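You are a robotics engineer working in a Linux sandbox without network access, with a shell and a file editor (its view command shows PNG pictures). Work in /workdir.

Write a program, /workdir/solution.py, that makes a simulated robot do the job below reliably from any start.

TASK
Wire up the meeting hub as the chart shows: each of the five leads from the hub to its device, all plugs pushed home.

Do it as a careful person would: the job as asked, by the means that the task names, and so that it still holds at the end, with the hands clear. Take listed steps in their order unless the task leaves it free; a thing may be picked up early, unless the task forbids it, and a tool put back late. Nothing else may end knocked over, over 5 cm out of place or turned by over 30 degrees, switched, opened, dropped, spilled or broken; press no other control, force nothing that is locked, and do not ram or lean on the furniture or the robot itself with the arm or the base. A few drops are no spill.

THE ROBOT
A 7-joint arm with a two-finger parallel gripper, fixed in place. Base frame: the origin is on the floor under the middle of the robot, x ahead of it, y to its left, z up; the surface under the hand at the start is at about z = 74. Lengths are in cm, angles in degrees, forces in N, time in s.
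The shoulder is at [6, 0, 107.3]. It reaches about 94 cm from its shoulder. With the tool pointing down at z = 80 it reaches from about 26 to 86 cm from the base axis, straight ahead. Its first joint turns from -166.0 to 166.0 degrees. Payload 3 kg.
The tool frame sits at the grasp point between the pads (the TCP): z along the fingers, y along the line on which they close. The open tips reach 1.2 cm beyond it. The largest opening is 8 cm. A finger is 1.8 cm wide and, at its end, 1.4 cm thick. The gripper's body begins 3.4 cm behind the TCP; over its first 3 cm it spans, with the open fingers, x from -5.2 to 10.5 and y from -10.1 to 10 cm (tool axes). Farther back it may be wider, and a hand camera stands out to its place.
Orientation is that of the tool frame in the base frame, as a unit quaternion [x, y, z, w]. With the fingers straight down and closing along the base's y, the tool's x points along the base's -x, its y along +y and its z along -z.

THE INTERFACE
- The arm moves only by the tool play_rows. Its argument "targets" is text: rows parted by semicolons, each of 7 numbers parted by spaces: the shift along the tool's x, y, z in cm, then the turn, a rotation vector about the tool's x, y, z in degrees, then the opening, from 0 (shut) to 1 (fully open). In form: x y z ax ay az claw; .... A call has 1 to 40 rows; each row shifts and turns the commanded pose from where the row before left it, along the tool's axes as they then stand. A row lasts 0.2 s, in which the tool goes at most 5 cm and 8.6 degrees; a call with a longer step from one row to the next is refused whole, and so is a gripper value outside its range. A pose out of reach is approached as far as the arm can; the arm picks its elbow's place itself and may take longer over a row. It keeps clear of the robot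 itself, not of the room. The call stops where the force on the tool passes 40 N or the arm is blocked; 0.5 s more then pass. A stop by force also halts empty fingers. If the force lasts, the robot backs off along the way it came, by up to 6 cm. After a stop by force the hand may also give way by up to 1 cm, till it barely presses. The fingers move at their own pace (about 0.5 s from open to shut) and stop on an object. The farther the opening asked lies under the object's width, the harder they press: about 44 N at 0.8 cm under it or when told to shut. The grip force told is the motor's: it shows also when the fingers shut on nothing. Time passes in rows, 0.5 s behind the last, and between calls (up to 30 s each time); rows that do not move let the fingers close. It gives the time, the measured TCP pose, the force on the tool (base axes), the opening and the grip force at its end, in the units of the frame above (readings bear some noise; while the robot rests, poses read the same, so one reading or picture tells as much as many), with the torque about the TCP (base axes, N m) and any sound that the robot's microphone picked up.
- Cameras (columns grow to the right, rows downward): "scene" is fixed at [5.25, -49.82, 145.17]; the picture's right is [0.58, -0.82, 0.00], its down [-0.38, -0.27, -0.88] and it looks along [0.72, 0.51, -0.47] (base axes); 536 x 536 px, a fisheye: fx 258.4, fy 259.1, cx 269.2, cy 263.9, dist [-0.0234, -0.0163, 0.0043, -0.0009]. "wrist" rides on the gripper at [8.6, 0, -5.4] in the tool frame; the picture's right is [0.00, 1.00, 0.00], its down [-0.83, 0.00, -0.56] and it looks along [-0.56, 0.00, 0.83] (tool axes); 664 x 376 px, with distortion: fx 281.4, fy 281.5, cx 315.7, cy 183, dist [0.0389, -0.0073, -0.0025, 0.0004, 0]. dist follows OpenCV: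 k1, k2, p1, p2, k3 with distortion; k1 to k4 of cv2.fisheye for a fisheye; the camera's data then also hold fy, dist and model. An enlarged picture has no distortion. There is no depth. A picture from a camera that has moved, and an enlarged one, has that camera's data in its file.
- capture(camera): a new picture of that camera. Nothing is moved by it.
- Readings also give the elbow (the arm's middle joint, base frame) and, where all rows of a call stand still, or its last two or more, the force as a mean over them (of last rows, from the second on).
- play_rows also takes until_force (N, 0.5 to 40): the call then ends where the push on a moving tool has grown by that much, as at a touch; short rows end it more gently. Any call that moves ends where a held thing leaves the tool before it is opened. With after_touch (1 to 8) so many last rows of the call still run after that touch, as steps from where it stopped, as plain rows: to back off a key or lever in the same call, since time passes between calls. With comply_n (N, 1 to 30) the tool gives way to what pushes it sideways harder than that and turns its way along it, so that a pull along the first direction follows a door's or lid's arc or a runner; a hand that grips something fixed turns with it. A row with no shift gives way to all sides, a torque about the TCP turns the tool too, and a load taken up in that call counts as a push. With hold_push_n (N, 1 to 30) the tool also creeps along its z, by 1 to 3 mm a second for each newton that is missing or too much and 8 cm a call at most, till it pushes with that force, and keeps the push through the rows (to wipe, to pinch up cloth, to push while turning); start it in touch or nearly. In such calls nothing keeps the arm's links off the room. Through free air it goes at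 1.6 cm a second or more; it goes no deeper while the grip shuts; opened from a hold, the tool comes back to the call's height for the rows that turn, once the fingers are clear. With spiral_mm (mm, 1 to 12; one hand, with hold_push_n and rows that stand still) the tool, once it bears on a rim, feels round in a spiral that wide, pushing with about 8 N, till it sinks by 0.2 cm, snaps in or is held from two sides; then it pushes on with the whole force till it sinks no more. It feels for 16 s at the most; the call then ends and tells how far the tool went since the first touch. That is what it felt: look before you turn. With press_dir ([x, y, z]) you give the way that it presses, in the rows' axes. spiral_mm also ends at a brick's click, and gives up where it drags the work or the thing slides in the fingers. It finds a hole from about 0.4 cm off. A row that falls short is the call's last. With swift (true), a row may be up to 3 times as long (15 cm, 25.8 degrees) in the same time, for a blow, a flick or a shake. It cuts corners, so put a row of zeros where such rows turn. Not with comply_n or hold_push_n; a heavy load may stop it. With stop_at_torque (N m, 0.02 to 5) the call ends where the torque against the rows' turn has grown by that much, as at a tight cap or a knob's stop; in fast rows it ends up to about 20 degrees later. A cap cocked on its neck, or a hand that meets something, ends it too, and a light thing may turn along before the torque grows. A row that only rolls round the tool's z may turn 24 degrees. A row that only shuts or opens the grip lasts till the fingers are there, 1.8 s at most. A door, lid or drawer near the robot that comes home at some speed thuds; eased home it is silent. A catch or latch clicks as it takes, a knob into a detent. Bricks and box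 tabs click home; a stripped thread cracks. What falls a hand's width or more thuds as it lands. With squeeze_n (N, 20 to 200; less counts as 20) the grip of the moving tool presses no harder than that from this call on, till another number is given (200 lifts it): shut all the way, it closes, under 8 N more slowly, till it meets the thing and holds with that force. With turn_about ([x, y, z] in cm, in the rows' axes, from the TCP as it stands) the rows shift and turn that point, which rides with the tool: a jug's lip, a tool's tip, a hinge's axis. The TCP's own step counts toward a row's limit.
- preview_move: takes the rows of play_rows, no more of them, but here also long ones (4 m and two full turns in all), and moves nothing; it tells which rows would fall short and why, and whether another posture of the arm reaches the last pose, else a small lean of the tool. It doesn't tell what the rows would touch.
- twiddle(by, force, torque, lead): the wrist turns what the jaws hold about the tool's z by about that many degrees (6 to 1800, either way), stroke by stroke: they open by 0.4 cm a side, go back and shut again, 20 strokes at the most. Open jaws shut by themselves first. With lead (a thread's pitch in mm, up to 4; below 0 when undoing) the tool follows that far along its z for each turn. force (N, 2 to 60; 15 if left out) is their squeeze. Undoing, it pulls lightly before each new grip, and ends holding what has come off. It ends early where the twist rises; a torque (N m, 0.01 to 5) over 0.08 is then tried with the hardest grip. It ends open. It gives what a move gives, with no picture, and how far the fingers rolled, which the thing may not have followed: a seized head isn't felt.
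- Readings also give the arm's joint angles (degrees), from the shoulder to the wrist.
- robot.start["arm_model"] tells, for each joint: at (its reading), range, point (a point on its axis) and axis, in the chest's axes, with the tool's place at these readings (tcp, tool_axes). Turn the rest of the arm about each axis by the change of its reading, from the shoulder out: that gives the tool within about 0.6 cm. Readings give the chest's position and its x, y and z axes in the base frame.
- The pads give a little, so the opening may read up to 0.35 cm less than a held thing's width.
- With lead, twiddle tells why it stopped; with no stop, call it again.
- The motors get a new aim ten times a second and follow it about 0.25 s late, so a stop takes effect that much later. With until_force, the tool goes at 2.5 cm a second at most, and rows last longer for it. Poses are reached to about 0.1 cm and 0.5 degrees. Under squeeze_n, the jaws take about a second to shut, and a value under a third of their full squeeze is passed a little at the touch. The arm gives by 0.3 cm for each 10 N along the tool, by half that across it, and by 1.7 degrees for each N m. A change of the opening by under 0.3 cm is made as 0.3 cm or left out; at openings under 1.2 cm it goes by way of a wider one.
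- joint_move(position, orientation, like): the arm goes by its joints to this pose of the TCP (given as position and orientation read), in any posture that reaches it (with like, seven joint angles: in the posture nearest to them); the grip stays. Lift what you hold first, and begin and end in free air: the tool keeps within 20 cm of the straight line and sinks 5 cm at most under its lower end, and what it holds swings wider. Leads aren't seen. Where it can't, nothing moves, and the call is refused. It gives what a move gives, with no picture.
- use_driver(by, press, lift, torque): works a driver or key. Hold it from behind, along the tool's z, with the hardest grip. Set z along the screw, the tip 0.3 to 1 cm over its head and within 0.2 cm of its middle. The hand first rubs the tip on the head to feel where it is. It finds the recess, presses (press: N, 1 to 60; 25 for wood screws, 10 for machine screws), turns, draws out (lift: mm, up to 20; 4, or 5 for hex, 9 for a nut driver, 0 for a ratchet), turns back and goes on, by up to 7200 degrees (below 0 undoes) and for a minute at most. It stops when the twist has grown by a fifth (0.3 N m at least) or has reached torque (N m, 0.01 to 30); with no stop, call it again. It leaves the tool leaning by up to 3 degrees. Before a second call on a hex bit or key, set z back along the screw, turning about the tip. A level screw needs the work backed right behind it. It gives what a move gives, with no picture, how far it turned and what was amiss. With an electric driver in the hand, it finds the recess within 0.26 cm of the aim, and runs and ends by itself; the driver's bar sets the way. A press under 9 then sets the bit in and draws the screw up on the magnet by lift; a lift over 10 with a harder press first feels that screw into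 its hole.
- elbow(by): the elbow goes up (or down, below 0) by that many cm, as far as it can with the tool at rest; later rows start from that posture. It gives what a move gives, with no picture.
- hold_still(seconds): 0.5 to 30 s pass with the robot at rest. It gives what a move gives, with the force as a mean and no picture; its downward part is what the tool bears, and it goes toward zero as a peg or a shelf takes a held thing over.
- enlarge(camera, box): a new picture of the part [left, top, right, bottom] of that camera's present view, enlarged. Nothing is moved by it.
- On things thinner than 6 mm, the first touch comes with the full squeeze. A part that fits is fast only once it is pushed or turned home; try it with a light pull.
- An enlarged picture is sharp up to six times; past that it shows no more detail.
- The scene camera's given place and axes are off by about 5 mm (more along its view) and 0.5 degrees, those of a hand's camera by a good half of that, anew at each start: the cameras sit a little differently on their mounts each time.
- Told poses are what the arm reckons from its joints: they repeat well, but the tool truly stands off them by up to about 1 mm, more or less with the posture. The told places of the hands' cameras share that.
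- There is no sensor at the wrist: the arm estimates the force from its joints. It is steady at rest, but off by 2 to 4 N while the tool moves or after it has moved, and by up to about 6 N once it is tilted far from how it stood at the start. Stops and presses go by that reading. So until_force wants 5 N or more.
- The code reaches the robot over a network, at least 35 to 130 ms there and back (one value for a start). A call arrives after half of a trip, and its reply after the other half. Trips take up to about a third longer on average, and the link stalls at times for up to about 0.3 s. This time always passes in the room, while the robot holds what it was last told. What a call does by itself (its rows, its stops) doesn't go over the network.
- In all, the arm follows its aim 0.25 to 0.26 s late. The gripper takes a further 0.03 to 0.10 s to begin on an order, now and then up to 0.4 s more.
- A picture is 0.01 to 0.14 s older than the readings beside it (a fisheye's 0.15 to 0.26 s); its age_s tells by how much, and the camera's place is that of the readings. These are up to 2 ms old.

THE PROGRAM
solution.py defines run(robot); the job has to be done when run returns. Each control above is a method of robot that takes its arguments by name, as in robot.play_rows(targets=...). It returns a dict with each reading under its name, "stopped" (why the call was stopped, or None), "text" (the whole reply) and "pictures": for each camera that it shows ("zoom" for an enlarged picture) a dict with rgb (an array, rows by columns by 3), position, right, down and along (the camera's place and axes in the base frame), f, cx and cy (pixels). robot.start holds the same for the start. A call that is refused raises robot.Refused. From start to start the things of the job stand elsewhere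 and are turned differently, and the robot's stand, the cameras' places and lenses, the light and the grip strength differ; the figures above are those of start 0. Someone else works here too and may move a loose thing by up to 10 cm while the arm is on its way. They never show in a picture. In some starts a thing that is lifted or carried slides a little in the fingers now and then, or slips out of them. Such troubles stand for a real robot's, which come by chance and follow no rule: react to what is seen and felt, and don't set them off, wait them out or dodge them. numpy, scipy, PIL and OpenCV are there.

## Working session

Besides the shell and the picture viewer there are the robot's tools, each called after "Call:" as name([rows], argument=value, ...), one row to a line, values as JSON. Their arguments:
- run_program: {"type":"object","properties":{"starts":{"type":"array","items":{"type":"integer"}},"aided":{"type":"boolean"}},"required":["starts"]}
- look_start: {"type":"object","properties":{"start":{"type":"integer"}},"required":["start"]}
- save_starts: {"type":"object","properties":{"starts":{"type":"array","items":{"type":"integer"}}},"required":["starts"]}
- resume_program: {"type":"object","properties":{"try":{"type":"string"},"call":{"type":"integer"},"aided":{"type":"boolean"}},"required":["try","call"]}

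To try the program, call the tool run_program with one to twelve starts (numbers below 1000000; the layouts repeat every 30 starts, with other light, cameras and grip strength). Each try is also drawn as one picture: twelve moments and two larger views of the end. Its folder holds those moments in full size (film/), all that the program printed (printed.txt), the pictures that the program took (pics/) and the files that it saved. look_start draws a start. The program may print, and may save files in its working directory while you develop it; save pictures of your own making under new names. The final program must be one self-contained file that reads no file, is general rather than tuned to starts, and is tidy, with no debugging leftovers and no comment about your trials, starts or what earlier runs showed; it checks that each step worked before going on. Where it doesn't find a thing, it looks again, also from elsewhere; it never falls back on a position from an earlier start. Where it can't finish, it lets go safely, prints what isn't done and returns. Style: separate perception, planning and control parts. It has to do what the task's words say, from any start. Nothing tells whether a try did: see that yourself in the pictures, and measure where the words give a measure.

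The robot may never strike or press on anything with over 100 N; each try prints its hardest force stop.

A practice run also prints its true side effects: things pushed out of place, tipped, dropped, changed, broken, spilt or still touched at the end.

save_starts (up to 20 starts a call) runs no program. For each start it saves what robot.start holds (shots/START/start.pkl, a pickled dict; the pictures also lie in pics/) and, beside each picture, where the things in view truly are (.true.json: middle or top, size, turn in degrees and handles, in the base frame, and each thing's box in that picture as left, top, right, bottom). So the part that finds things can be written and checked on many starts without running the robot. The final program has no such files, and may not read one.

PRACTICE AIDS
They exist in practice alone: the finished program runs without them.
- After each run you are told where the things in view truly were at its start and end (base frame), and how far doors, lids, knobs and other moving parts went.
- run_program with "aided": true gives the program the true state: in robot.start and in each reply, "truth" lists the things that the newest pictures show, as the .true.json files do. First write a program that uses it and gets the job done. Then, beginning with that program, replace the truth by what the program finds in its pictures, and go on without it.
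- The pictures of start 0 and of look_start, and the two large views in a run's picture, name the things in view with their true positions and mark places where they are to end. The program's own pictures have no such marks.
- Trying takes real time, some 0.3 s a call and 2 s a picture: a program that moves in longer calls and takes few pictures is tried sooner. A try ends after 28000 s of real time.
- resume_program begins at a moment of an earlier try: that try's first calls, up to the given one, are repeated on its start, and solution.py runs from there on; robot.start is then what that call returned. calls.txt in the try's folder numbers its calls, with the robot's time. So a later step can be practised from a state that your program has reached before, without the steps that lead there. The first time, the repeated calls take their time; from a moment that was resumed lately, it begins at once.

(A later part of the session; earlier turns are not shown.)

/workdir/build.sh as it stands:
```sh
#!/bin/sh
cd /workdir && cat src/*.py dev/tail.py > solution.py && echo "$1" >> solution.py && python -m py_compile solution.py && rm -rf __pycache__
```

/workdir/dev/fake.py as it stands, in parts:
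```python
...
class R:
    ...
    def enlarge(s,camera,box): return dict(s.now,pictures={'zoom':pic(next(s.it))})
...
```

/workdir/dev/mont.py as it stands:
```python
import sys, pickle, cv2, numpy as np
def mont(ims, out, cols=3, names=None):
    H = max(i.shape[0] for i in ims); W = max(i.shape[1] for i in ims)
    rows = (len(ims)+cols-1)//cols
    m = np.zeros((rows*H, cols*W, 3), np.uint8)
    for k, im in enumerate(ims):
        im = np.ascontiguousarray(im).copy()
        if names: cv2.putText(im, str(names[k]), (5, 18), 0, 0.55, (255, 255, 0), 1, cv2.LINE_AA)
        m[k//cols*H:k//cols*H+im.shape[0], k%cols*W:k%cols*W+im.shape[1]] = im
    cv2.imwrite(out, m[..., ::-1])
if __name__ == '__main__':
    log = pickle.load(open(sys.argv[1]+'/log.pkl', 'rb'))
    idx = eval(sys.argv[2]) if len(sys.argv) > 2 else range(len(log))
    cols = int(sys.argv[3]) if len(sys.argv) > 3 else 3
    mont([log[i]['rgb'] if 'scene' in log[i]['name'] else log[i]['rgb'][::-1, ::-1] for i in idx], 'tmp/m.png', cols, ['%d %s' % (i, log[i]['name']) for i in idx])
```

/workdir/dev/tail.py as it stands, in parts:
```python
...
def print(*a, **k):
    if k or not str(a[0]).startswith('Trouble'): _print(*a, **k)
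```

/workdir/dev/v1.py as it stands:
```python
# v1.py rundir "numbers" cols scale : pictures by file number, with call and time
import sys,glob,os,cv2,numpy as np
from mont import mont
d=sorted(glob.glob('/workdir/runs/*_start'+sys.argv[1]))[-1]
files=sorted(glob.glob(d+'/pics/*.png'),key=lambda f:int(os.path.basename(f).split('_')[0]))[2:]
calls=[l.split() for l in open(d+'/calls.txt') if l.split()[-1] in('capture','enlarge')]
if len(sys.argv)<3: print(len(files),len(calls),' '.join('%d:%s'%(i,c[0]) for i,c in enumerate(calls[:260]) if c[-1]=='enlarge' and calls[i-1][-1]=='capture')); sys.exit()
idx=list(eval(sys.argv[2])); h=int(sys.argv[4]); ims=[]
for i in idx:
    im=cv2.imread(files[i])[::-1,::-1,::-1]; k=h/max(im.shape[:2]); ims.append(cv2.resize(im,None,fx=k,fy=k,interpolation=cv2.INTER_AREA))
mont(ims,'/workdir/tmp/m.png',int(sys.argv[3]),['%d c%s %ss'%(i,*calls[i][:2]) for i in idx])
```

View /workdir/tmp/m.png

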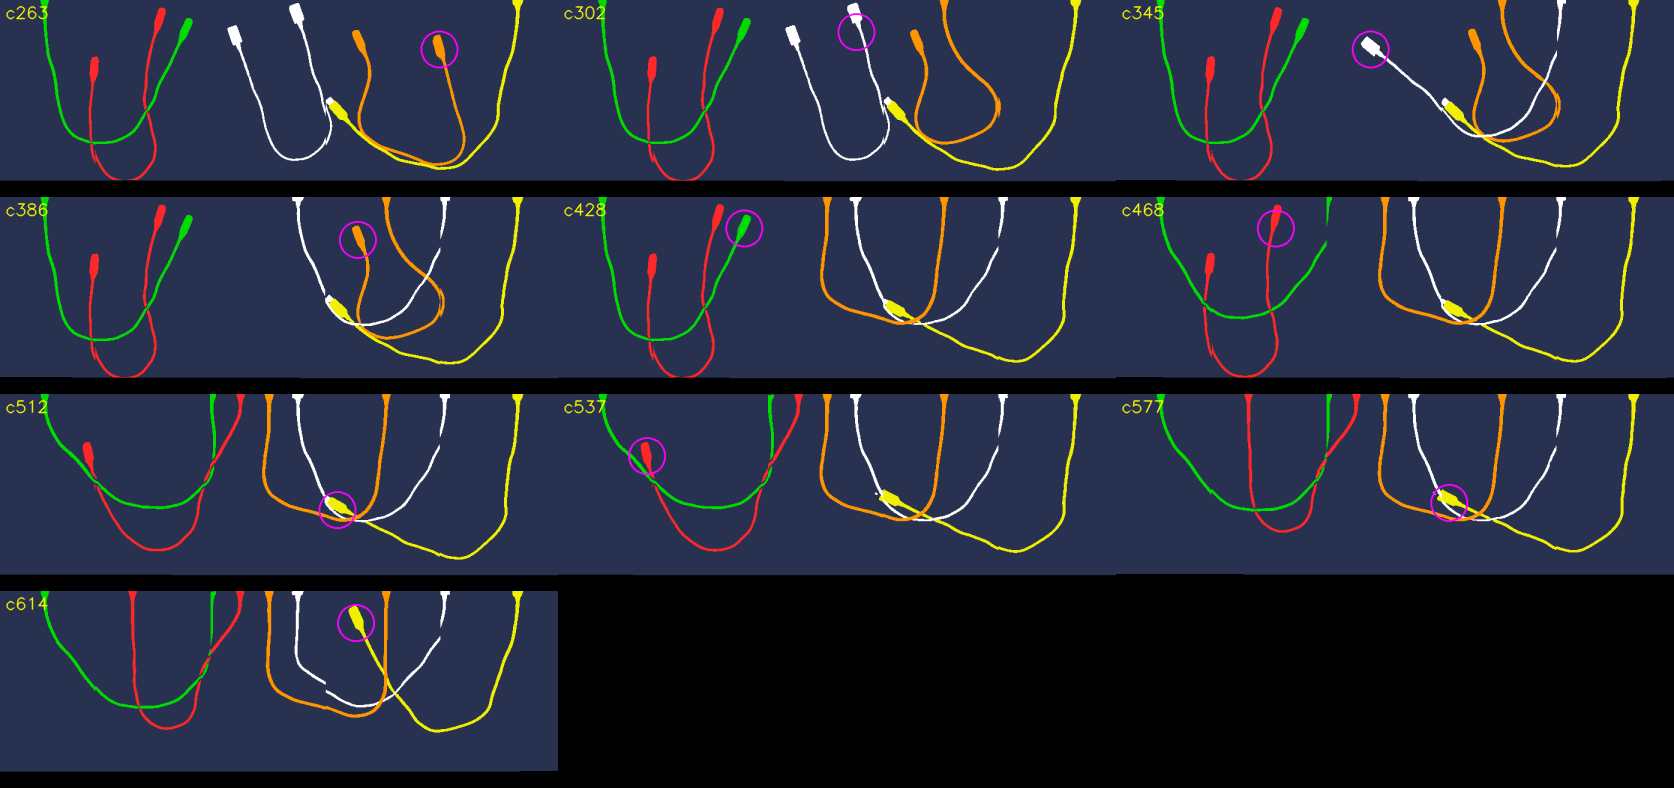

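```bash
cd /workdir; cat dev/tail.py; for d in runs/0[123]*; do [ -f $d/replies.txt ] && grep -H -i "passed\|over 40\|blocked\|exceed" $d/replies.txt | cut -c1-420; done | awk -F/ '$2>="017"' | head -20; grep -h "stopped" runs/031_start6016/replies.txt | sed 's/^[0-9]* //' | cut -c1-110 | sed 's/row [0-9]*/row N/' | sort | uniq -c
```

```text
# ---- development recorder (not part of the final program)
import pickle as _pickle, sys as _sys, traceback as _tb, time as _time
_LOG, _NOTES, _TAG, _STATE = [], open('notes.txt', 'w'), [''], {'calls': 0, 't': 0}
def note(*a):
    print('[%d %.0fs]' % (_STATE['calls'], _STATE['t']), *a, file=_NOTES, flush=True)
def tag(t): _TAG[0] = t
_look = Arm.look
def _logged_look(self, at=None):
    v = _look(self, at)
    _LOG.append(dict(png=cv2.imencode('.jpg', v.rgb[..., ::-1], [cv2.IMWRITE_JPEG_QUALITY, 96, cv2.IMWRITE_JPEG_SAMPLING_FACTOR, cv2.IMWRITE_JPEG_SAMPLING_FACTOR_444])[1], at=v.camera.at, axes=v.camera.axes, focal=v.focal, centre=v.centre, dist=v.distortion,
                     name=_TAG[0] or _sys._getframe(1).f_code.co_name, tool=(self.pose.at, self.pose.axes), width=self.width, bench=(self.bench.at, self.bench.axes),
                     cam=(self.camera_on_tool.at, self.camera_on_tool.axes), truth=_STATE.get('truth'), call=_STATE['calls'], mount=(self.mount.at, self.mount.axes), joints=self.reading['joint angles']))
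    return v

class _Robot:
    def __init__(s, r): s._r = r; s.start = r.start; s.Refused = r.Refused
    def __getattr__(s, name):
        f = getattr(s._r, name)
        def g(**k):
            _STATE['calls'] += 1
            r = f(**k)
            _STATE['t'] = r.get('t', _STATE['t'])
            if 'truth' in r: _STATE['truth'] = r['truth']
            if name not in ('capture', 'enlarge'):
                print(_STATE['calls'], name, {a: b for a, b in k.items() if a not in ('targets', 'position', 'orientation', 'like')}, k.get('targets', '').count(';') + 1, '|', ' | '.join(l for l in r['text'].split('\n') if not l.startswith(('chest', 'elbow', 'orient', 'ft_'))), file=_CALLS, flush=True)
            return r
        return g
_CALLS = open('replies.txt', 'w')
_run = run
def run(robot):
    t0 = _time.time()
    try: _run(_Robot(robot))
    except Exception: note(_tb.format_exc()); print('CRASH', _tb.format_exc()[-300:])
    finally:
        note('wall', round(_time.time() - t0), 'cpu', round(_time.process_time()))
_print = print
def print(*a, **k):
    if k or not str(a[0]).startswith('Trouble'): _print(*a, **k)
runs/017_start181/replies.txt:1140 play_rows {} 6 | t: 1530.6 | position: [62.24, 28.01, 78.32] | wrist_force: [-2.5, -3.1, -7.7] | gripper_width: 1.98 | grip_force: 0.1 | joint angles: [30.5, 38.4, -4.2, 123.6, -2.5, -8.2, 9.4] | joints allow a turn about the tool's z of: [180.0, -280.0] | stops so far: 1, the hardest at 43 N | stopped in row 5: the force on the tool passed its limit at 43 N (the readings are from a
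runs/017_start181/replies.txt:1188 joint_move {} 1 | t: 1595.7 | position: [54.09, 38.85, 88.38] | wrist_force: [11.1, -10.6, -13.0] | gripper_width: 8.0 | grip_force: 0.1 | joint angles: [46.0, 24.6, -7.2, 115.8, 4.8, 35.7, 35.1] | stops so far: 2, the hardest at 51 N | stopped: the force on the tool passed its limit at 51 N (the readings are from after the stop); the commanded pose is now the measured one
runs/017_start181/replies.txt:1189 joint_move {} 1 | t: 1596.7 | position: [52.6, 38.3, 88.13] | wrist_force: [11.5, -8.6, -11.5] | gripper_width: 8.0 | grip_force: 0.1 | joint angles: [44.9, 22.9, -5.7, 118.9, 6.3, 34.5, 31.4] | stops so far: 3, the hardest at 51 N | stopped: the force on the tool passed its limit at 48 N (the readings are from after the stop); the commanded pose is now the measured one
runs/017_start181/replies.txt:1190 joint_move {} 1 | t: 1597.8 | position: [50.26, 36.8, 88.03] | wrist_force: [16.0, -8.6, -13.7] | gripper_width: 8.0 | grip_force: 0.8 | joint angles: [44.3, 18.6, -4.4, 127.0, 5.4, 27.7, 25.2] | stops so far: 4, the hardest at 51 N | stopped: the force on the tool passed its limit at 50 N (the readings are from after the stop); the commanded pose is now the measured one
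runs/017_start181/replies.txt:1191 joint_move {} 1 | t: 1599.2 | position: [47.29, 34.27, 87.17] | wrist_force: [17.2, -5.9, -11.9] | gripper_width: 8.0 | grip_force: 0.1 | joint angles: [48.0, 14.2, -8.5, 139.9, -9.1, 11.4, 29.2] | stops so far: 5, the hardest at 51 N | stopped: the force on the tool passed its limit at 51 N (the readings are from after the stop); the commanded pose is now the measured one
runs/017_start181/replies.txt:1193 play_rows {} 5 | t: 1601.4 | position: [48.16, 33.68, 88.91] | wrist_force: [14.5, -4.8, -11.8] | gripper_width: 8.0 | grip_force: 0.7 | joint angles: [45.0, 11.9, -6.2, 139.7, -2.7, 13.5, 21.6] | joints allow a turn about the tool's z of: [140.0, -280.0] | stops so far: 6, the hardest at 51 N | stopped in row 2: the force on the tool passed its limit at 48 N (the readings are from 
runs/017_start181/replies.txt:1195 joint_move {} 1 | t: 1604.0 | position: [51.32, 35.88, 89.96] | wrist_force: [7.7, -11.6, -9.1] | gripper_width: 8.0 | grip_force: 0.1 | joint angles: [39.4, 17.3, -1.1, 124.6, 2.7, 33.9, 25.8] | stops so far: 7, the hardest at 62 N | stopped: the force on the tool passed its limit at 62 N (the readings are from after the stop); the commanded pose is now the measured one
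runs/017_start181/replies.txt:1196 joint_move {} 1 | t: 1605.0 | position: [51.49, 36.05, 89.81] | wrist_force: [8.9, -10.2, -7.7] | gripper_width: 8.0 | grip_force: 0.2 | joint angles: [38.7, 18.0, -0.6, 123.1, 4.7, 35.8, 25.9] | stops so far: 8, the hardest at 62 N | stopped: the force on the tool passed its limit at 48 N (the readings are from after the stop); the commanded pose is now the measured one
runs/017_start181/replies.txt:1197 joint_move {} 1 | t: 1606.0 | position: [50.69, 35.83, 89.49] | wrist_force: [9.6, -9.9, -7.1] | gripper_width: 8.0 | grip_force: 0.0 | joint angles: [38.3, 17.3, 0.1, 125.2, 5.3, 34.1, 24.1] | stops so far: 9, the hardest at 62 N | stopped: the force on the tool passed its limit at 48 N (the readings are from after the stop); the commanded pose is now the measured one
runs/017_start181/replies.txt:1198 joint_move {} 1 | t: 1607.0 | position: [49.21, 35.22, 88.84] | wrist_force: [14.7, -8.7, -11.4] | gripper_width: 8.0 | grip_force: 0.4 | joint angles: [39.0, 15.4, 0.1, 130.3, 2.7, 28.4, 22.8] | stops so far: 10, the hardest at 62 N | stopped: the force on the tool passed its limit at 48 N (the readings are from after the stop); the commanded pose is now the measured one
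runs/017_start181/replies.txt:1199 joint_move {} 1 | t: 1608.4 | position: [46.81, 33.86, 87.53] | wrist_force: [22.1, -6.7, -14.9] | gripper_width: 8.0 | grip_force: 0.7 | joint angles: [46.0, 13.0, -6.7, 140.7, -9.3, 12.3, 28.1] | stops so far: 11, the hardest at 62 N | stopped: the force on the tool passed its limit at 59 N (the readings are from after the stop); the commanded pose is now the measured one
runs/017_start181/replies.txt:1201 play_rows {} 5 | t: 1610.5 | position: [47.71, 33.17, 89.03] | wrist_force: [18.1, -3.5, -14.6] | gripper_width: 8.0 | grip_force: 0.4 | joint angles: [43.7, 10.9, -5.1, 140.3, -2.8, 15.0, 20.2] | joints allow a turn about the tool's z of: [140.0, -270.0] | stops so far: 12, the hardest at 62 N | stopped in row 2: the force on the tool passed its limit at 58 N (the readings are from
runs/017_start181/replies.txt:1203 joint_move {} 1 | t: 1613.2 | position: [51.17, 35.54, 90.09] | wrist_force: [9.6, -12.5, -8.6] | gripper_width: 8.0 | grip_force: 0.2 | joint angles: [40.7, 16.8, -2.7, 124.8, 3.9, 34.9, 24.3] | stops so far: 13, the hardest at 62 N | stopped: the force on the tool passed its limit at 50 N (the readings are from after the stop); the commanded pose is now the measured one
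runs/017_start181/replies.txt:1204 joint_move {} 1 | t: 1614.2 | position: [51.23, 35.69, 89.96] | wrist_force: [7.9, -11.8, -6.9] | gripper_width: 8.0 | grip_force: 0.1 | joint angles: [40.0, 17.4, -2.1, 123.8, 5.8, 36.1, 23.9] | stops so far: 14, the hardest at 62 N | stopped: the force on the tool passed its limit at 49 N (the readings are from after the stop); the commanded pose is now the measured one
runs/017_start181/replies.txt:1205 joint_move {} 1 | t: 1615.1 | position: [50.49, 35.53, 89.57] | wrist_force: [9.2, -11.8, -7.8] | gripper_width: 8.0 | grip_force: 0.3 | joint angles: [39.9, 16.8, -1.6, 125.7, 6.2, 34.4, 22.8] | stops so far: 15, the hardest at 62 N | stopped: the force on the tool passed its limit at 48 N (the readings are from after the stop); the commanded pose is now the measured one
runs/017_start181/replies.txt:1206 joint_move {} 1 | t: 1616.2 | position: [48.88, 34.9, 89.03] | wrist_force: [17.9, -11.0, -14.5] | gripper_width: 8.0 | grip_force: 0.0 | joint angles: [40.8, 14.6, -1.7, 131.1, 3.2, 28.4, 22.4] | stops so far: 16, the hardest at 62 N | stopped: the force on the tool passed its limit at 59 N (the readings are from after the stop); the commanded pose is now the measured one
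runs/017_start181/replies.txt:1207 joint_move {} 1 | t: 1617.6 | position: [47.18, 33.61, 87.41] | wrist_force: [11.1, -4.3, -8.5] | gripper_width: 8.0 | grip_force: 0.1 | joint angles: [43.8, 13.0, -4.9, 140.3, -10.2, 13.3, 28.3] | stops so far: 17, the hardest at 62 N | stopped: the force on the tool passed its limit at 62 N (the readings are from after the stop); the commanded pose is now the measured one
runs/017_start181/replies.txt:1209 play_rows {} 5 | t: 1619.8 | position: [47.91, 33.02, 89.25] | wrist_force: [16.1, -5.2, -13.1] | gripper_width: 8.0 | grip_force: 0.8 | joint angles: [41.8, 10.6, -3.5, 140.1, -4.1, 15.8, 21.3] | joints allow a turn about the tool's z of: [140.0, -270.0] | stops so far: 18, the hardest at 62 N | stopped in row 2: the force on the tool passed its limit at 59 N (the readings are from
runs/017_start181/replies.txt:1211 joint_move {} 1 | t: 1622.3 | position: [51.03, 35.24, 90.25] | wrist_force: [10.0, -12.5, -9.8] | gripper_width: 8.0 | grip_force: 0.1 | joint angles: [40.6, 16.1, -2.6, 125.6, 3.1, 34.4, 24.6] | stops so far: 19, the hardest at 62 N | stopped: the force on the tool passed its limit at 48 N (the readings are from after the stop); the commanded pose is now the measured one
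runs/017_start181/replies.txt:1212 joint_move {} 1 | t: 1623.4 | position: [51.23, 35.52, 90.15] | wrist_force: [10.0, -14.1, -9.2] | gripper_width: 8.0 | grip_force: 0.0 | joint angles: [39.9, 17.0, -2.1, 124.1, 5.0, 36.2, 24.6] | stops so far: 20, the hardest at 62 N | stopped: the force on the tool passed its limit at 50 N (the readings are from after the stop); the commanded pose is now the measured one
      1 play_rows {'squeeze_n': 200} 3 | t: 695.3 | position: [42.24, 39.19, 75.46] | wrist_force: [0.1, 0.4, 0.8] | m
      1 play_rows {'until_force': 6} 10 | t: 147.9 | position: [56.87, 14.83, 75.51] | wrist_force: [0.9, -0.7, 0.6] |
      1 play_rows {'until_force': 6} 10 | t: 210.7 | position: [49.52, 30.97, 75.52] | wrist_force: [1.2, 0.1, 1.5] | 
      1 play_rows {'until_force': 6} 10 | t: 272.8 | position: [48.39, 22.05, 75.43] | wrist_force: [-0.1, 0.4, 1.1] |
      1 play_rows {'until_force': 6} 10 | t: 342.0 | position: [34.82, 43.65, 75.52] | wrist_force: [1.1, -0.6, 1.0] |
      1 play_rows {'until_force': 6} 10 | t: 412.7 | position: [31.75, 47.69, 75.51] | wrist_force: [1.5, 0.5, 1.1] | 
      1 play_rows {'until_force': 6} 10 | t: 469.4 | position: [16.7, 47.8, 75.42] | wrist_force: [0.9, -0.5, 1.8] | g
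      1 play_rows {'until_force': 6} 10 | t: 529.1 | position: [8.47, 49.07, 75.43] | wrist_force: [1.8, -0.9, 1.5] | 
      1 play_rows {'until_force': 6} 10 | t: 694.5 | position: [42.25, 39.2, 75.45] | wrist_force: [-0.5, 0.1, 1.2] | 
      1 play_rows {'until_force': 6} 10 | t: 88.1 | position: [13.84, 58.43, 75.53] | wrist_force: [0.9, -2.0, 1.3] | 
      1 play_rows {'until_force': 7} 11 | t: 653.3 | position: [42.04, 38.97, 77.51] | wrist_force: [1.2, -0.1, -0.5] 
      1 play_rows {'until_force': 8} 5 | t: 373.1 | position: [56.47, 28.12, 78.24] | wrist_force: [0.4, 1.9, 0.1] | g
      1 play_rows {'until_force': 8} 6 | t: 432.7 | position: [38.07, 46.08, 78.18] | wrist_force: [0.1, -0.5, -1.0] |
      1 play_rows {'until_force': 8} 7 | t: 112.8 | position: [8.7, 75.91, 78.14] | wrist_force: [-1.2, -1.3, -0.2] | 
      1 play_rows {'until_force': 8} 7 | t: 171.0 | position: [64.38, 20.25, 78.09] | wrist_force: [-0.2, -1.0, -0.7] 
      1 play_rows {'until_force': 8} 7 | t: 233.0 | position: [49.0, 35.59, 78.12] | wrist_force: [1.4, -0.8, 0.0] | g
      1 play_rows {'until_force': 8} 7 | t: 300.2 | position: [41.89, 43.64, 77.98] | wrist_force: [1.7, 2.0, 0.8] | g
      1 play_rows {'until_force': 8} 7 | t: 491.0 | position: [29.59, 56.21, 78.03] | wrist_force: [1.0, -0.4, 0.0] | 
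      1 play_rows {'until_force': 8} 7 | t: 554.5 | position: [32.53, 52.88, 78.04] | wrist_force: [0.5, 1.1, 0.0] | g
      1 play_rows {'until_force': 8} 7 | t: 617.1 | position: [19.36, 65.29, 78.52] | wrist_force: [-0.9, 0.1, -1.0] |
      1 play_rows {'until_force': 8} 7 | t: 717.8 | position: [35.5, 49.65, 77.9] | wrist_force: [0.4, 1.0, -0.7] | gr
```

```bash
cd /workdir/dev; python v1.py 12007; python - <<'EOF'
import sys,glob
for s in ('033_start12007','030_start9016','033_start12022'):
    L=[l.split() for l in open('/workdir/runs/%s/calls.txt'%s) if l[0].isdigit()]
    k=''.join(l[-1][0] for l in L); t=[float(l[1]) for l in L]
    import re
    print(s)
    for m in re.finditer(r'cj+ej+pppp',k):
        e=m.end(); print(L[e-1][0],[round(t[i]-t[i-1],1) for i in range(e-4,e+2)],k[e:e+26])
EOF
cat ../runs/030_start9016/printed.txt; python v1.py 12022 "[130,145,146,147]" 2 800
```

```text
135 135 28:58 34:73 43:112 52:151 61:191 70:227 79:269 88:306 97:346 106:386 112:410 121:449
033_start12007
79 [1.7, 2.9, 2.1, 1.4, 3.4, 1.1] pjjjjpejjeeppppppppppjcjcj
121 [1.4, 3.0, 1.7, 1.4, 3.5, 1.4] pjpejeeppppppppppjjcjcjcjc
157 [1.5, 3.0, 2.0, 1.4, 3.5, 1.0] pjjjpejjeepppppppppppjcjcj
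197 [1.6, 2.9, 2.0, 1.3, 3.6, 1.4] pjpejeeppppppppppjjcjcjcjc
235 [1.6, 3.0, 1.7, 1.4, 3.4, 2.7] pjjjpejjjeepppppppppppjcjc
274 [1.5, 3.0, 2.0, 1.3, 3.5, 1.4] pjpejeepppppppppppjjcjcjcj
311 [1.4, 2.9, 2.0, 1.4, 3.5, 1.7] pjpejeeppppppppppppjjcjcjc
352 [1.5, 2.8, 1.2, 1.3, 4.5, 1.2] pjjjpejjeepppppppppppjjcjc
391 [1.5, 3.2, 1.8, 1.8, 5.9, 1.4] pppppjjcjcjcjcjcjjejjppppp
416 [2.7, 3.0, 1.9, 1.4, 3.5, 1.3] pjjpejeepppppppppppjjcjcjc
458 [1.4, 2.9, 1.7, 1.4, 4.7, 2.0] pjjjjjpejjeeppppppppppjjjj
030_start9016
79 [1.5, 3.0, 2.0, 1.3, 3.5, 1.3] pjjjpejjjeepppppppppppjcjc
119 [1.6, 2.9, 1.9, 1.4, 3.4, 1.1] pjjjjpejjeeppppppppppjcjcj
162 [1.6, 3.0, 2.1, 1.3, 3.5, 1.5] pjjpejjeeppppppppppjjcjcjc
202 [1.4, 2.9, 1.9, 1.3, 3.6, 1.5] pjpejeeppppppppppjjcjcjcjc
242 [1.3, 3.2, 1.9, 1.3, 3.5, 1.3] pjjpejjeeppppppppppjcjcjcj
282 [1.5, 3.2, 1.9, 2.3, 6.4, 1.3] pppppjjcjcjcjcjcjjejjppppp
307 [2.6, 3.0, 1.6, 1.4, 3.6, 1.5] pjjpejeepppppppppppjjcjcjc
344 [1.7, 3.0, 1.8, 1.4, 3.5, 2.2] pjpejeepppppppppjjcjcjcjcj
379 [1.5, 3.0, 1.8, 1.4, 3.6, 2.0] pjpejeeppppppppppjjcjcjcjc
418 [1.6, 2.7, 1.2, 1.3, 3.3, 1.4] pjjpejjeeppppppppppppjjpej
480 [1.5, 2.5, 1.3, 10.6, 1.3, 2.3] pjcjcjcjcjcjjejjjjjpppppjc
503 [1.4, 2.6, 1.4, 10.6, 1.4, 1.3] pjcjcjcjcjcjjejjjppppppppp
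524 [1.5, 3.2, 1.9, 1.8, 4.4, 1.4] pppppjcjcjcjcjcjjejjpppppp
548 [3.1, 3.2, 1.9, 0.7, 1.1, 11.5] pppjcjcjcjcjcjjejjpppppppp
570 [3.2, 3.2, 1.8, 2.1, 7.9, 1.4] pppppjcjcjcjcjcjjejpppppjp
593 [3.5, 2.8, 1.1, 1.4, 3.3, 3.1] pjpejeeppppppppppjjjjjejej
033_start12022
81 [1.6, 2.9, 2.1, 1.7, 6.4, 1.3] pppppjcjcjcjcjcjejjjjjpppp
107 [2.6, 3.0, 1.8, 1.4, 3.4, 1.2] pjjjpejjjeeppppppppppjcjcj
152 [1.6, 3.2, 1.8, 2.1, 6.5, 1.4] pppppjcjcjcjcjcjejjjjjpppp
178 [3.2, 3.0, 2.1, 1.8, 7.2, 1.4] pppppjcjcjcjcjcjjjjejjpppp
204 [2.6, 2.9, 1.7, 1.4, 3.4, 4.0] pjpejjeeppppppppppjcjcjcjc
244 [1.6, 3.1, 1.8, 2.3, 6.5, 1.2] pppppjcjcjcjcjcjjjejjjpppp
270 [2.6, 3.1, 1.9, 1.4, 3.5, 3.3] pjpejjeeppppppppppjjcjcjcj
311 [1.3, 3.0, 2.0, 1.4, 3.5, 1.2] pjjpejjeeppppppppppppjcjcj
353 [1.3, 3.0, 1.8, 1.4, 3.5, 1.5] pjjpejeepppppppppppjjcjcjc
395 [1.4, 2.9, 1.7, 1.4, 3.5, 1.4] pjpejeeppppppppppppjjcjcjc
437 [1.5, 3.0, 2.1, 1.4, 3.5, 1.6] pjpejeeppppppppppjjcjcjcjc
477 [1.6, 2.9, 1.9, 1.4, 3.4, 1.1] pjjjjpejjeepppppppppppjjcj
518 [1.6, 2.8, 1.1, 0.9, 1.3, 11.3] pppjjjjjcjcjcjcjcjejjppppp
543 [1.4, 2.7, 1.2, 1.4, 3.3, 1.0] pjjjpejjeepppppppppppjjcjc
583 [1.4, 2.7, 1.2, 1.6, 4.9, 1.2] pjjjpejeepjpjpppppjcjcjcjc
623 [1.9, 2.8, 1.2, 1.6, 2.0, 1.4] pppjjjpejeeppppppppppjjjjj
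Trouble with the orange lead at the hub: the fingers came down on something
Trouble with the orange lead at the hub: the fingers came down on something
Trouble with the orange lead at the hub: the fingers closed to 1.5 cm, not on what was meant
All ten plugs are home.
```

View /workdir/tmp/m.png

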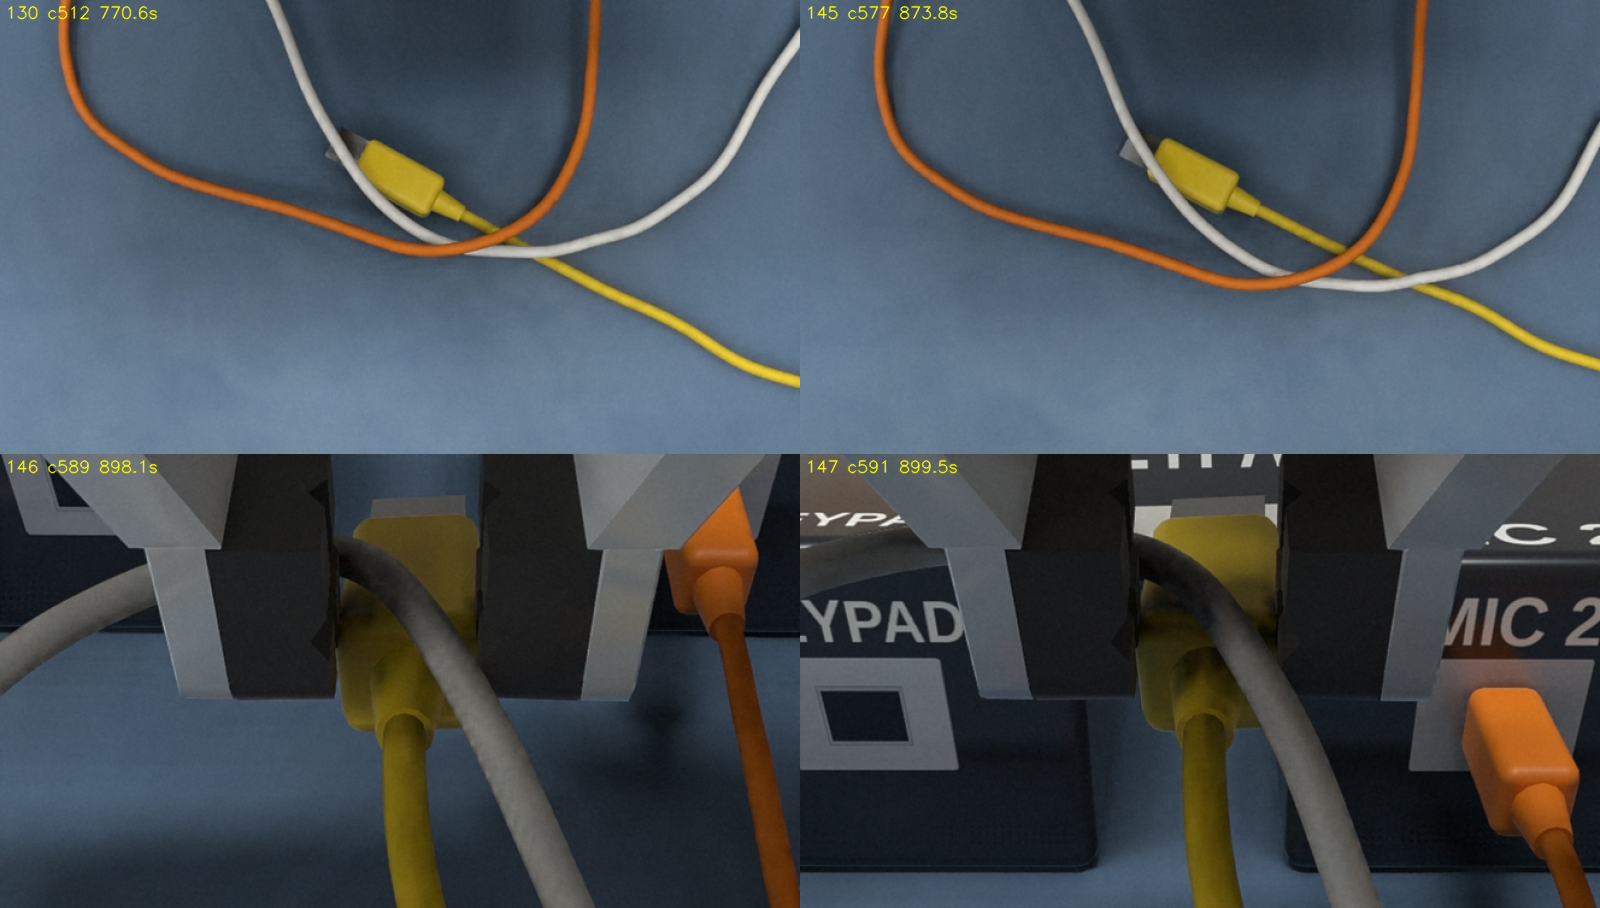

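```bash
cd /workdir; for d in runs/01[89]* runs/0[23]*; do [ -f $d/replies.txt ] && grep -H "passed its limit" $d/replies.txt | sed 's/runs.//; s/.replies.txt//; s/| t:.*gripper_width/ w/; s/| grip_force.*stopped/ stopped/; s/the force on the tool passed its limit//; s/(the readings.*//'; done | head -30; grep -B3 -A2 "passed its limit" runs/031_start6016/replies.txt | cut -c1-150; grep -E "^\[4[3-9]" runs/031_start6016/notes.txt | grep -E "step|grip|TROU" | cut -c1-160
cat > solution.py <<'EOF'
def run(robot):
    def show(r): print(' | '.join(l for l in r['text'].split('\n') if not l.startswith(('chest', 'elbow', 'orient', 'joint'))))
    show(robot.start)
    show(robot.play_rows(targets="0 0 0 0 0 0 0; 0 0 0 0 0 0 0; 0 0 0 0 0 0 0", squeeze_n=200))
    robot.enlarge(camera="wrist", box=[230,220,400,376])
EOF
```

```text
018_start242:343 play_rows {'until_force': 6} 10  w: 2.7  stopped in row 6:  at 40 N 
018_start242:344 play_rows {'squeeze_n': 200} 3  w: 1.81  stopped in row 1:  at 40 N 
018_start242:594 joint_move {} 1  w: 7.99  stopped:  at 52 N 
020_start275:712 play_rows {'until_force': 7} 23  w: 1.17  stopped in row 23:  at 40 N 
031_start6016:466 play_rows {'squeeze_n': 200} 3  w: 1.11  stopped in row 1:  at 40 N 
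463 play_rows {} 3 | t: 689.6 | position: [42.16, 39.12, 81.07] | wrist_force: [0.7, 0.2, -0.7] | mean force: [0.83, -0.16, -0.52] | gripper_width: 2.
464 play_rows {'until_force': 7} 12 | t: 692.6 | position: [42.22, 39.15, 75.8] | wrist_force: [1.2, -0.4, 2.0] | gripper_width: 2.7 | grip_force: 0.1
465 play_rows {'until_force': 6} 10 | t: 694.5 | position: [42.25, 39.2, 75.45] | wrist_force: [-0.5, 0.1, 1.2] | gripper_width: 2.7 | grip_force: 0.1
466 play_rows {'squeeze_n': 200} 3 | t: 695.3 | position: [42.24, 39.19, 75.46] | wrist_force: [0.1, 0.4, 0.8] | mean force: [-1.42, -0.24, 3.77] | gr
467 play_rows {'until_force': 8} 8 | t: 698.8 | position: [41.44, 37.89, 81.09] | wrist_force: [0.8, -1.1, -0.4] | gripper_width: 1.11 | grip_force: 3
468 joint_move {} 1 | t: 700.1 | position: [39.93, 36.3, 81.86] | wrist_force: [0.5, 0.1, -0.2] | gripper_width: 1.11 | grip_force: 36.0 | joint angle
[434 642s] step plug_in 2.8 2.8 open 3.2 gap 0.5 back 1 Hold(lean=15, setback=2.4, cost=0.3) [-5.9 -9.   1.8] None 0
[441 653s] TROUBLE the fingers came down on something
[457 681s] step plug_in 5.2 1.5 open 2.7 gap 0.0 back 1 Hold(lean=15, setback=2.1, cost=0.0) [-5.6 -9.   1.4] None 0
[466 695s] grip 1.11 [ 0.09 -0.04 -0.01] [0.4 0.2 0.8] [40.1, 33.1, 6.3, 135.9, 1.6, -3.3, -15.4]
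```

Call:
resume_program(try="033_start12022", call=517)

```text
start 12022: the program ran to its end; ended at 782 s after 2 calls; force stops 1, the hardest at 75 N; side effects: mh yellow lead a is still touched; mh orange lead is still touched; mh white lead is still touched; picture: runs/034_start12022/film.png
truly, at the start (base frame, cm): green lead middle [10.6, 51.8, 74.3]; green plug middle [16.7, 65.6, 74.6], turned -45.0 degrees; green plug middle [24.5, 57.9, 74.6], turned -45.0 degrees; red lead middle [7.7, 58.8, 74.3]; red plug middle [16.3, 71.3, 74.6], turned -56.0 degrees; red plug middle [22.5, 62.2, 74.6], turned -56.0 degrees; orange lead middle [47.2, 31.3, 74.3]; orange plug middle [50.2, 44.7, 74.6], turned -28.0 degrees; white lead middle [28.1, 36.3, 74.2]; white plug middle [29.0, 51.2, 74.5], turned -25.0 degrees; white plug middle [39.0, 46.5, 74.5], turned -25.0 degrees; yellow lead middle [31.4, 12.5, 74.0]; yellow plug middle [39.2, 25.5, 74.6], turned -52.0 degrees; yellow plug middle [45.9, 16.7, 74.6], turned -52.0 degrees
truly, at the end (base frame, cm): green lead middle [13.1, 57.5, 75.4]; red lead middle [13.3, 50.7, 74.8]; red plug middle [9.2, 66.0, 74.6], turned -31.0 degrees; orange lead middle [34.0, 35.0, 75.4]; white lead middle [39.5, 29.7, 75.7]; yellow lead middle [46.2, 15.7, 74.8]; yellow plug middle [32.3, 31.8, 74.6], turned 19.0 degrees; wiring chart middle [53.8, 68.9, 87.3], turned -41.0 degrees
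t: 781.0 | position: [32.44, 29.24, 75.8] | wrist_force: [-0.1, -0.8, 4.3] | ft_torque: [0.04, -0.06, 0.11] | gripper_width: 3.16 | grip_force: 0.1
t: 781.9 | position: [32.59, 29.29, 75.96] | wrist_force: [-1.5, 0.9, 0.9] | mean force: [0.83, -0.71, 7.07] | ft_torque: [-0.12, -0.19, 0.07] | gripper_width: 2.31 | grip_force: 3.4 | stops so far: 1, the hardest at 75 N | stopped in row 1: the force on the tool passed its limit at 75 N (the readings are from after the stop); the commanded pose is now the measured one
```

```bash
cd /workdir; cat > solution.py <<'EOF'
def run(robot):
    def show(r): print(' | '.join(l for l in r['text'].split('\n') if not l.startswith(('chest', 'elbow', 'orient', 'joint', 'ft_'))))
    show(robot.start)
    show(robot.play_rows(targets="0 0 0 0 0 0 0; 0 0 0 0 0 0 0; 0 0 0 0 0 0 0", squeeze_n=20))
    show(robot.play_rows(targets="0 0 0 0 0 0 0; 0 0 0 0 0 0 0; 0 0 0 0 0 0 0", squeeze_n=200))
    robot.enlarge(camera="wrist", box=[230,220,400,376])
EOF
```

```text
(no output)
```

Call:
resume_program(try="033_start12022", call=517)

```text
start 12022: the program ran to its end; ended at 788 s after 3 calls; force stops 1, the hardest at 182 N; side effects: mh white lead is still touched; picture: runs/035_start12022/film.png
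truly, at the start (base frame, cm): green lead middle [10.6, 51.8, 74.3]; green plug middle [16.7, 65.6, 74.6], turned -45.0 degrees; green plug middle [24.5, 57.9, 74.6], turned -45.0 degrees; red lead middle [7.7, 58.8, 74.3]; red plug middle [16.3, 71.3, 74.6], turned -56.0 degrees; red plug middle [22.5, 62.2, 74.6], turned -56.0 degrees; orange lead middle [47.2, 31.3, 74.3]; orange plug middle [50.2, 44.7, 74.6], turned -28.0 degrees; white lead middle [28.1, 36.3, 74.2]; white plug middle [29.0, 51.2, 74.5], turned -25.0 degrees; white plug middle [39.0, 46.5, 74.5], turned -25.0 degrees; yellow lead middle [31.4, 12.5, 74.0]; yellow plug middle [39.2, 25.5, 74.6], turned -52.0 degrees; yellow plug middle [45.9, 16.7, 74.6], turned -52.0 degrees
truly, at the end (base frame, cm): green lead middle [13.1, 57.5, 75.4]; red lead middle [13.3, 50.7, 74.8]; red plug middle [9.2, 66.0, 74.6], turned -31.0 degrees; orange lead middle [34.3, 34.9, 75.3]; white lead middle [39.4, 29.8, 75.5]; yellow lead middle [45.9, 17.9, 74.8]; yellow plug middle [33.4, 35.5, 74.6], turned 14.0 degrees; wiring chart middle [53.8, 68.9, 87.3], turned -41.0 degrees
t: 781.0 | position: [32.44, 29.24, 75.8] | wrist_force: [-0.1, -0.8, 4.3] | gripper_width: 3.16 | grip_force: 0.1
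t: 787.0 | position: [32.41, 29.23, 75.83] | wrist_force: [1.3, 2.5, 2.4] | mean force: [1.11, 2.11, 2.51] | gripper_width: 1.67 | grip_force: 20.0
t: 787.9 | position: [32.39, 29.22, 75.82] | wrist_force: [-1.5, 1.8, 2.2] | mean force: [-2.59, -1.3, 17.55] | gripper_width: 0.0 | grip_force: 25.4 | stops so far: 1, the hardest at 182 N | stopped in row 2: the force on the tool passed its limit at 182 N (the readings are from after the stop); the commanded pose is now the measured one
```

```bash
cd /workdir; cp tmp/final_v24.py solution.py; python - <<'EOF'
import glob,re,collections
L=[l.split() for l in open('/workdir/runs/033_start12007/calls.txt') if l[0].isdigit()]
out=''
for a,b in zip(L[72:],L[73:]):
    k=b[-1][0]; d=float(b[1])-float(a[1])
    out+= '%.1f '%d if k=='p' else ('\n' if out[-3:]=='cjc' and 0 else '')+k
    if k=='e' and 'c' in out[-5:]: out+='\n%s: '%b[0]
print(out)
W=collections.defaultdict(list)
for f in glob.glob('runs/0[23]*/notes.txt'):
    c=None
    for l in open(f):
        if ' END ' in l: c=l.split()[4]
        if '] step ' in l: st=l.split()[3]; gap=re.search(r'gap (\S+)',l).group(1)
        if '] grip ' in l and c and st in('plug_in','move_plug'): W[c if c in('white','yellow') else 'jack',gap].append(float(l.split()[3]))
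for k,v in sorted(W.items()): v=sorted(v); print(k,len(v),v[:5],v[len(v)//2],v[-12:])
EOF
```

```text
jj1.7 2.9 2.1 1.4 3.4 jjjj9.4 ejjee4.6 1.0 1.8 1.1 1.2 1.1 1.0 1.2 2.4 1.5 jcjcjcjcjcje
112: jjjjj1.4 3.0 1.7 1.4 3.5 j2.1 ejee4.6 0.9 1.9 1.1 1.2 1.1 1.0 1.4 2.9 1.5 jjcjcjcjcjcje
151: jj1.5 3.0 2.0 1.4 3.5 jjj3.9 ejjee5.3 1.7 2.2 1.2 1.1 1.4 1.5 1.0 1.3 2.5 1.6 jcjcjcjcjcjje
191: jj1.6 2.9 2.0 1.3 3.6 j3.7 ejee4.5 1.1 2.2 1.1 1.2 1.2 0.9 1.4 3.0 1.4 jjcjcjcjcjcje
227: jjjj1.6 3.0 1.7 1.4 3.4 jjj9.4 ejjjee4.5 1.0 2.1 1.2 1.1 1.2 1.2 0.9 1.8 2.5 1.6 jcjcjcjcjcje
269: j1.5 3.0 2.0 1.3 3.5 j5.6 ejee4.5 1.0 1.9 1.2 1.1 1.2 1.2 0.9 1.4 2.9 1.6 jjcjcjcjcjcjje
306: j1.4 2.9 2.0 1.4 3.5 j1.7 ejee4.5 0.9 1.0 1.9 1.2 1.1 1.2 1.2 0.9 1.4 3.0 1.5 jjcjcjcjcjcjjjjejj1.5 2.8 1.2 1.3 4.5 jjj5.6 ejjee4.5 1.0 2.3 1.1 1.2 1.1 1.2 1.0 1.8 2.2 1.8 jjcjcjcjcjcje
386: j1.5 3.2 1.8 1.8 5.9 1.4 1.3 2.8 1.6 jjcjcjcjcjcjje
410: jj2.7 3.0 1.9 1.4 3.5 jj3.1 ejee4.6 1.0 0.9 2.4 1.2 1.1 1.2 1.0 1.7 3.0 1.6 jjcjcjcjcjcjje
449: jjjjj1.4 2.9 1.7 1.4 4.7 jjjjj3.8 ejjee4.5 0.9 2.2 1.1 1.2 1.2 1.1 1.0 1.8 2.4 jjjjjjjjejejejejejejejejeje2.2 1.8 
('jack', '0.0') 363 [1.08, 1.08, 1.08, 1.08, 1.08] 1.12 [1.16, 1.16, 1.17, 1.17, 1.17, 1.17, 1.2, 1.39, 1.45, 1.47, 1.49, 1.55]
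('jack', '0.5') 58 [1.05, 1.06, 1.07, 1.07, 1.08] 1.11 [1.12, 1.12, 1.13, 1.13, 1.14, 1.14, 1.14, 1.14, 1.14, 1.14, 1.18, 1.43]
('white', '0.0') 124 [0.94, 1.58, 1.58, 1.58, 1.59] 1.61 [1.63, 1.63, 1.63, 1.63, 1.63, 1.63, 1.63, 1.64, 1.64, 1.65, 1.66, 1.68]
('white', '0.5') 9 [1.56, 1.56, 1.58, 1.58, 1.58] 1.58 [1.56, 1.56, 1.58, 1.58, 1.58, 1.59, 1.6, 1.6, 1.6]
('yellow', '0.0') 118 [1.39, 1.39, 1.39, 1.39, 1.39] 1.42 [1.44, 1.44, 1.44, 1.44, 1.44, 1.44, 1.44, 1.44, 1.44, 1.44, 1.45, 1.45]
('yellow', '0.5') 11 [1.39, 1.4, 1.4, 1.4, 1.4] 1.4 [1.39, 1.4, 1.4, 1.4, 1.4, 1.4, 1.4, 1.4, 1.42, 1.43, 1.46]
```

```bash
cd /workdir; sed -n 346,354p runs/033_start12007/calls.txt; cat > solution.py <<'EOF'
def run(robot):
    print(robot.start['text'])
EOF
```

```text
346 497.5 s enlarge
347 499.9 s joint_move
348 502.4 s joint_move
349 503.9 s play_rows
350 506.7 s play_rows
351 507.9 s play_rows
352 509.2 s play_rows
353 513.7 s play_rows
354 514.9 s joint_move
```

Call:
resume_program(try="033_start12007", call=352)

```text
start 12007: the program ran to its end; ended at 509 s after 0 calls; force stops 1, the hardest at 48 N; side effects: mh red lead a is still touched; mh green lead is still touched; picture: runs/036_start12007/film.png
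truly, at the start (base frame, cm): green lead middle [45.2, 39.8, 74.3]; green plug middle [59.8, 43.8, 74.6], turned -96.0 degrees; green plug middle [58.6, 32.9, 74.6], turned -96.0 degrees; red lead middle [38.1, 46.4, 74.3]; red plug middle [52.4, 51.3, 74.6], turned -92.0 degrees; red plug middle [51.9, 40.3, 74.6], turned -93.0 degrees; orange lead middle [41.2, 16.7, 74.3]; orange plug middle [56.0, 20.6, 74.6], turned -98.0 degrees; orange plug middle [54.5, 9.8, 74.6], turned -99.0 degrees; white lead middle [45.7, 26.4, 74.3]; white plug middle [60.7, 26.5, 74.5], turned -112.0 degrees; white plug middle [56.5, 16.2, 74.5], turned -108.0 degrees; yellow lead middle [39.5, 4.0, 74.3]; yellow plug middle [54.3, 1.0, 74.6], turned -119.0 degrees; yellow plug middle [48.4, -7.9, 74.6], turned -125.0 degrees
truly, at the end (base frame, cm): green lead middle [54.5, 43.8, 75.4]; green plug middle [66.9, 57.5, 77.2], turned -90.0 degrees; red lead middle [48.9, 32.8, 74.8]; red plug middle [52.9, 51.9, 74.6], turned -37.0 degrees; orange lead middle [48.1, 19.1, 74.8]; orange plug middle [54.6, 9.8, 74.6], turned -98.0 degrees; white lead middle [54.0, 2.2, 75.5]; yellow lead middle [48.9, -10.4, 74.7]; yellow plug middle [54.2, 7.5, 74.6], turned -63.0 degrees; drinking glass middle [90.7, 56.0, 78.4], turned -90.0 degrees; drinking glass middle [90.7, 64.0, 78.4], turned -90.0 degrees; drinking glass middle [90.7, 72.0, 78.4], turned -90.0 degrees
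t: 509.2
position: [52.0, 50.63, 75.93]
orientation: [-0.437, 0.866, 0.109, 0.216]
wrist_force: [1.1, -0.8, 1.8]
mean force: [1.12, -0.72, 1.8]
ft_torque: [0.07, 0.0, 0.23]
gripper_width: 1.1
grip_force: 25.0
joint angles: [42.2, 47.6, 5.4, 110.5, -0.7, -5.6, -8.0]
elbow: [26.89, 19.98, 122.51]
joints allow a turn about the tool's z of: [190.0, -260.0]
chest position: [0.01, 0.0, 107.32]
chest axes: [[1.0, 0.0, 0.0], [0.0, 1.0, 0.0], [0.0, 0.0, 1.0]]
stops so far: 1, the hardest at 48 N
```

```bash
cd /workdir; ./build.sh "Job.MOST_ROUNDS = 8"
```

```text
(no output)
```

Call:
run_program(starts=[12007])

```text
start 12007: the program ran to its end; ended at 529 s after 355 calls; force stops 0; side effects: none; picture: runs/037_start12007/film.png
truly, at the start (base frame, cm): green lead middle [45.2, 39.8, 74.3]; green plug middle [59.8, 43.8, 74.6], turned -96.0 degrees; green plug middle [58.6, 32.9, 74.6], turned -96.0 degrees; red lead middle [38.1, 46.4, 74.3]; red plug middle [52.4, 51.3, 74.6], turned -92.0 degrees; red plug middle [51.9, 40.3, 74.6], turned -93.0 degrees; orange lead middle [41.2, 16.7, 74.3]; orange plug middle [56.0, 20.6, 74.6], turned -98.0 degrees; orange plug middle [54.5, 9.8, 74.6], turned -99.0 degrees; white lead middle [45.7, 26.4, 74.3]; white plug middle [60.7, 26.5, 74.5], turned -112.0 degrees; white plug middle [56.5, 16.2, 74.5], turned -108.0 degrees; yellow lead middle [39.5, 4.0, 74.3]; yellow plug middle [54.3, 1.0, 74.6], turned -119.0 degrees; yellow plug middle [48.4, -7.9, 74.6], turned -125.0 degrees
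truly, at the end (base frame, cm): green lead middle [54.5, 43.8, 75.5]; green plug middle [66.9, 57.5, 77.2], turned -90.0 degrees; green plug middle [66.9, 28.8, 77.2], turned -90.0 degrees; red lead middle [48.9, 32.8, 74.8]; red plug middle [52.9, 51.9, 74.6], turned -37.0 degrees; red plug middle [66.9, 24.4, 77.2], turned -90.0 degrees; orange lead middle [48.3, 19.3, 74.8]; orange plug middle [66.9, 20.0, 77.2], turned -90.0 degrees; orange plug middle [55.2, 9.4, 74.6], turned -106.0 degrees; white lead middle [54.0, 2.7, 75.3]; white plug middle [66.6, 15.6, 77.2], turned -90.0 degrees; white plug middle [66.6, -10.0, 77.2], turned -90.0 degrees; yellow lead middle [48.1, 6.5, 74.8]; yellow plug middle [66.8, 11.2, 77.2], turned -90.0 degrees; yellow plug middle [54.9, -5.4, 74.7], turned -99.0 degrees; wiring chart middle [93.6, 22.3, 87.3], turned -92.0 degrees
Not done: the red lead at its device, the orange lead at its device, the yellow lead at its device.
```

```bash
cd /workdir; d=$(ls -d runs/*_start12007 | tail -1); grep -B2 -A1 "passed its limit" $d/replies.txt | sed 's/joint angles.*of: [^|]*//' | cut -c1-330; grep -E "step|grip" $d/notes.txt | cut -c1-140
```

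```text
[73 73s] step plug_in 0.0 0.0 open 3.3 gap 0.0 back 1 Hold(lean=28, setback=2.85, cost=0.0) [-12.8  -0.3   1.5] None 0
[79 86s] grip 1.61 [-0.02  0.02 -0.12] [1.7 0.4 2.6] [60.3, 41.4, -32.5, 140.3, 9.0, -13.2, 47.0]
[112 138s] step plug_in 0.0 0.0 open 3.3 gap 0.0 back 1 Hold(lean=15, setback=2.1, cost=0.0) [-7.6  8.6  1.4] None 0
[121 153s] grip 1.61 [-0.01 -0.04 -0.09] [ 1.7 -0.3  2.4] [23.4, 38.5, 1.5, 122.9, -0.3, 3.7, -3.6]
[151 194s] step plug_in 0.0 0.0 open 2.8 gap 0.0 back 1 Hold(lean=28, setback=2.85, cost=0.0) [-9.8 27.   1.5] None 0
[157 207s] grip 1.12 [ 0.04  0.03 -0.09] [2.1 0.7 1.8] [67.9, 52.1, -27.9, 105.4, -10.4, 10.7, 68.8]
[191 254s] step plug_in 0.0 0.0 open 2.8 gap 0.0 back 1 Hold(lean=15, setback=2.1, cost=0.0) [-12.6   3.5   1.4] None 0
[197 266s] grip 1.12 [-0.03  0.02 -0.11] [1.8 0.8 1.9] [37.6, 33.8, -13.4, 135.2, -3.0, -1.5, 32.9]
[227 309s] step plug_in 0.0 0.0 open 3.1 gap 0.0 back 1 Hold(lean=28, setback=2.85, cost=0.0) [-20.8 -23.9   1.5] None 0
[235 326s] grip 1.43 [-0.02  0.   -0.08] [2.6 1.4 3.2] [57.1, 44.8, -45.5, 138.9, 146.1, 10.9, -86.1]
[254 361s] step plug_in 0.0 0.0 open 2.8 gap 0.0 back 1 Hold(lean=15, setback=2.1, cost=0.0) [-16.8  23.7   1.4] None 0
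[259 372s] grip 1.14 [-0.02  0.03 -0.09] [0.8 0.6 2.2] [58.1, 40.4, -15.1, 117.6, -10.4, 14.9, 67.1]
[292 422s] step plug_in 0.0 0.0 open 2.8 gap 0.0 back 1 Hold(lean=15, setback=2.1, cost=0.0) [-9.9 16.2  1.4] None 0
[298 434s] grip 1.12 [-0.02  0.01 -0.1 ] [1.9 1.3 2.3] [48.4, 41.5, -14.8, 114.7, -11.6, 18.3, 74.0]
[329 478s] step plug_in 2.1 0.0 open 3.1 gap 0.0 back 1 Hold(lean=15, setback=2.1, cost=0.0) [-14.3 -15.5   1.4] None 0
[335 490s] grip 1.44 [-0.03  0.09 -0.1 ] [0.8 1.9 1.7] [25.1, 30.7, -19.5, 145.1, -1.1, -6.0, 41.2]
```

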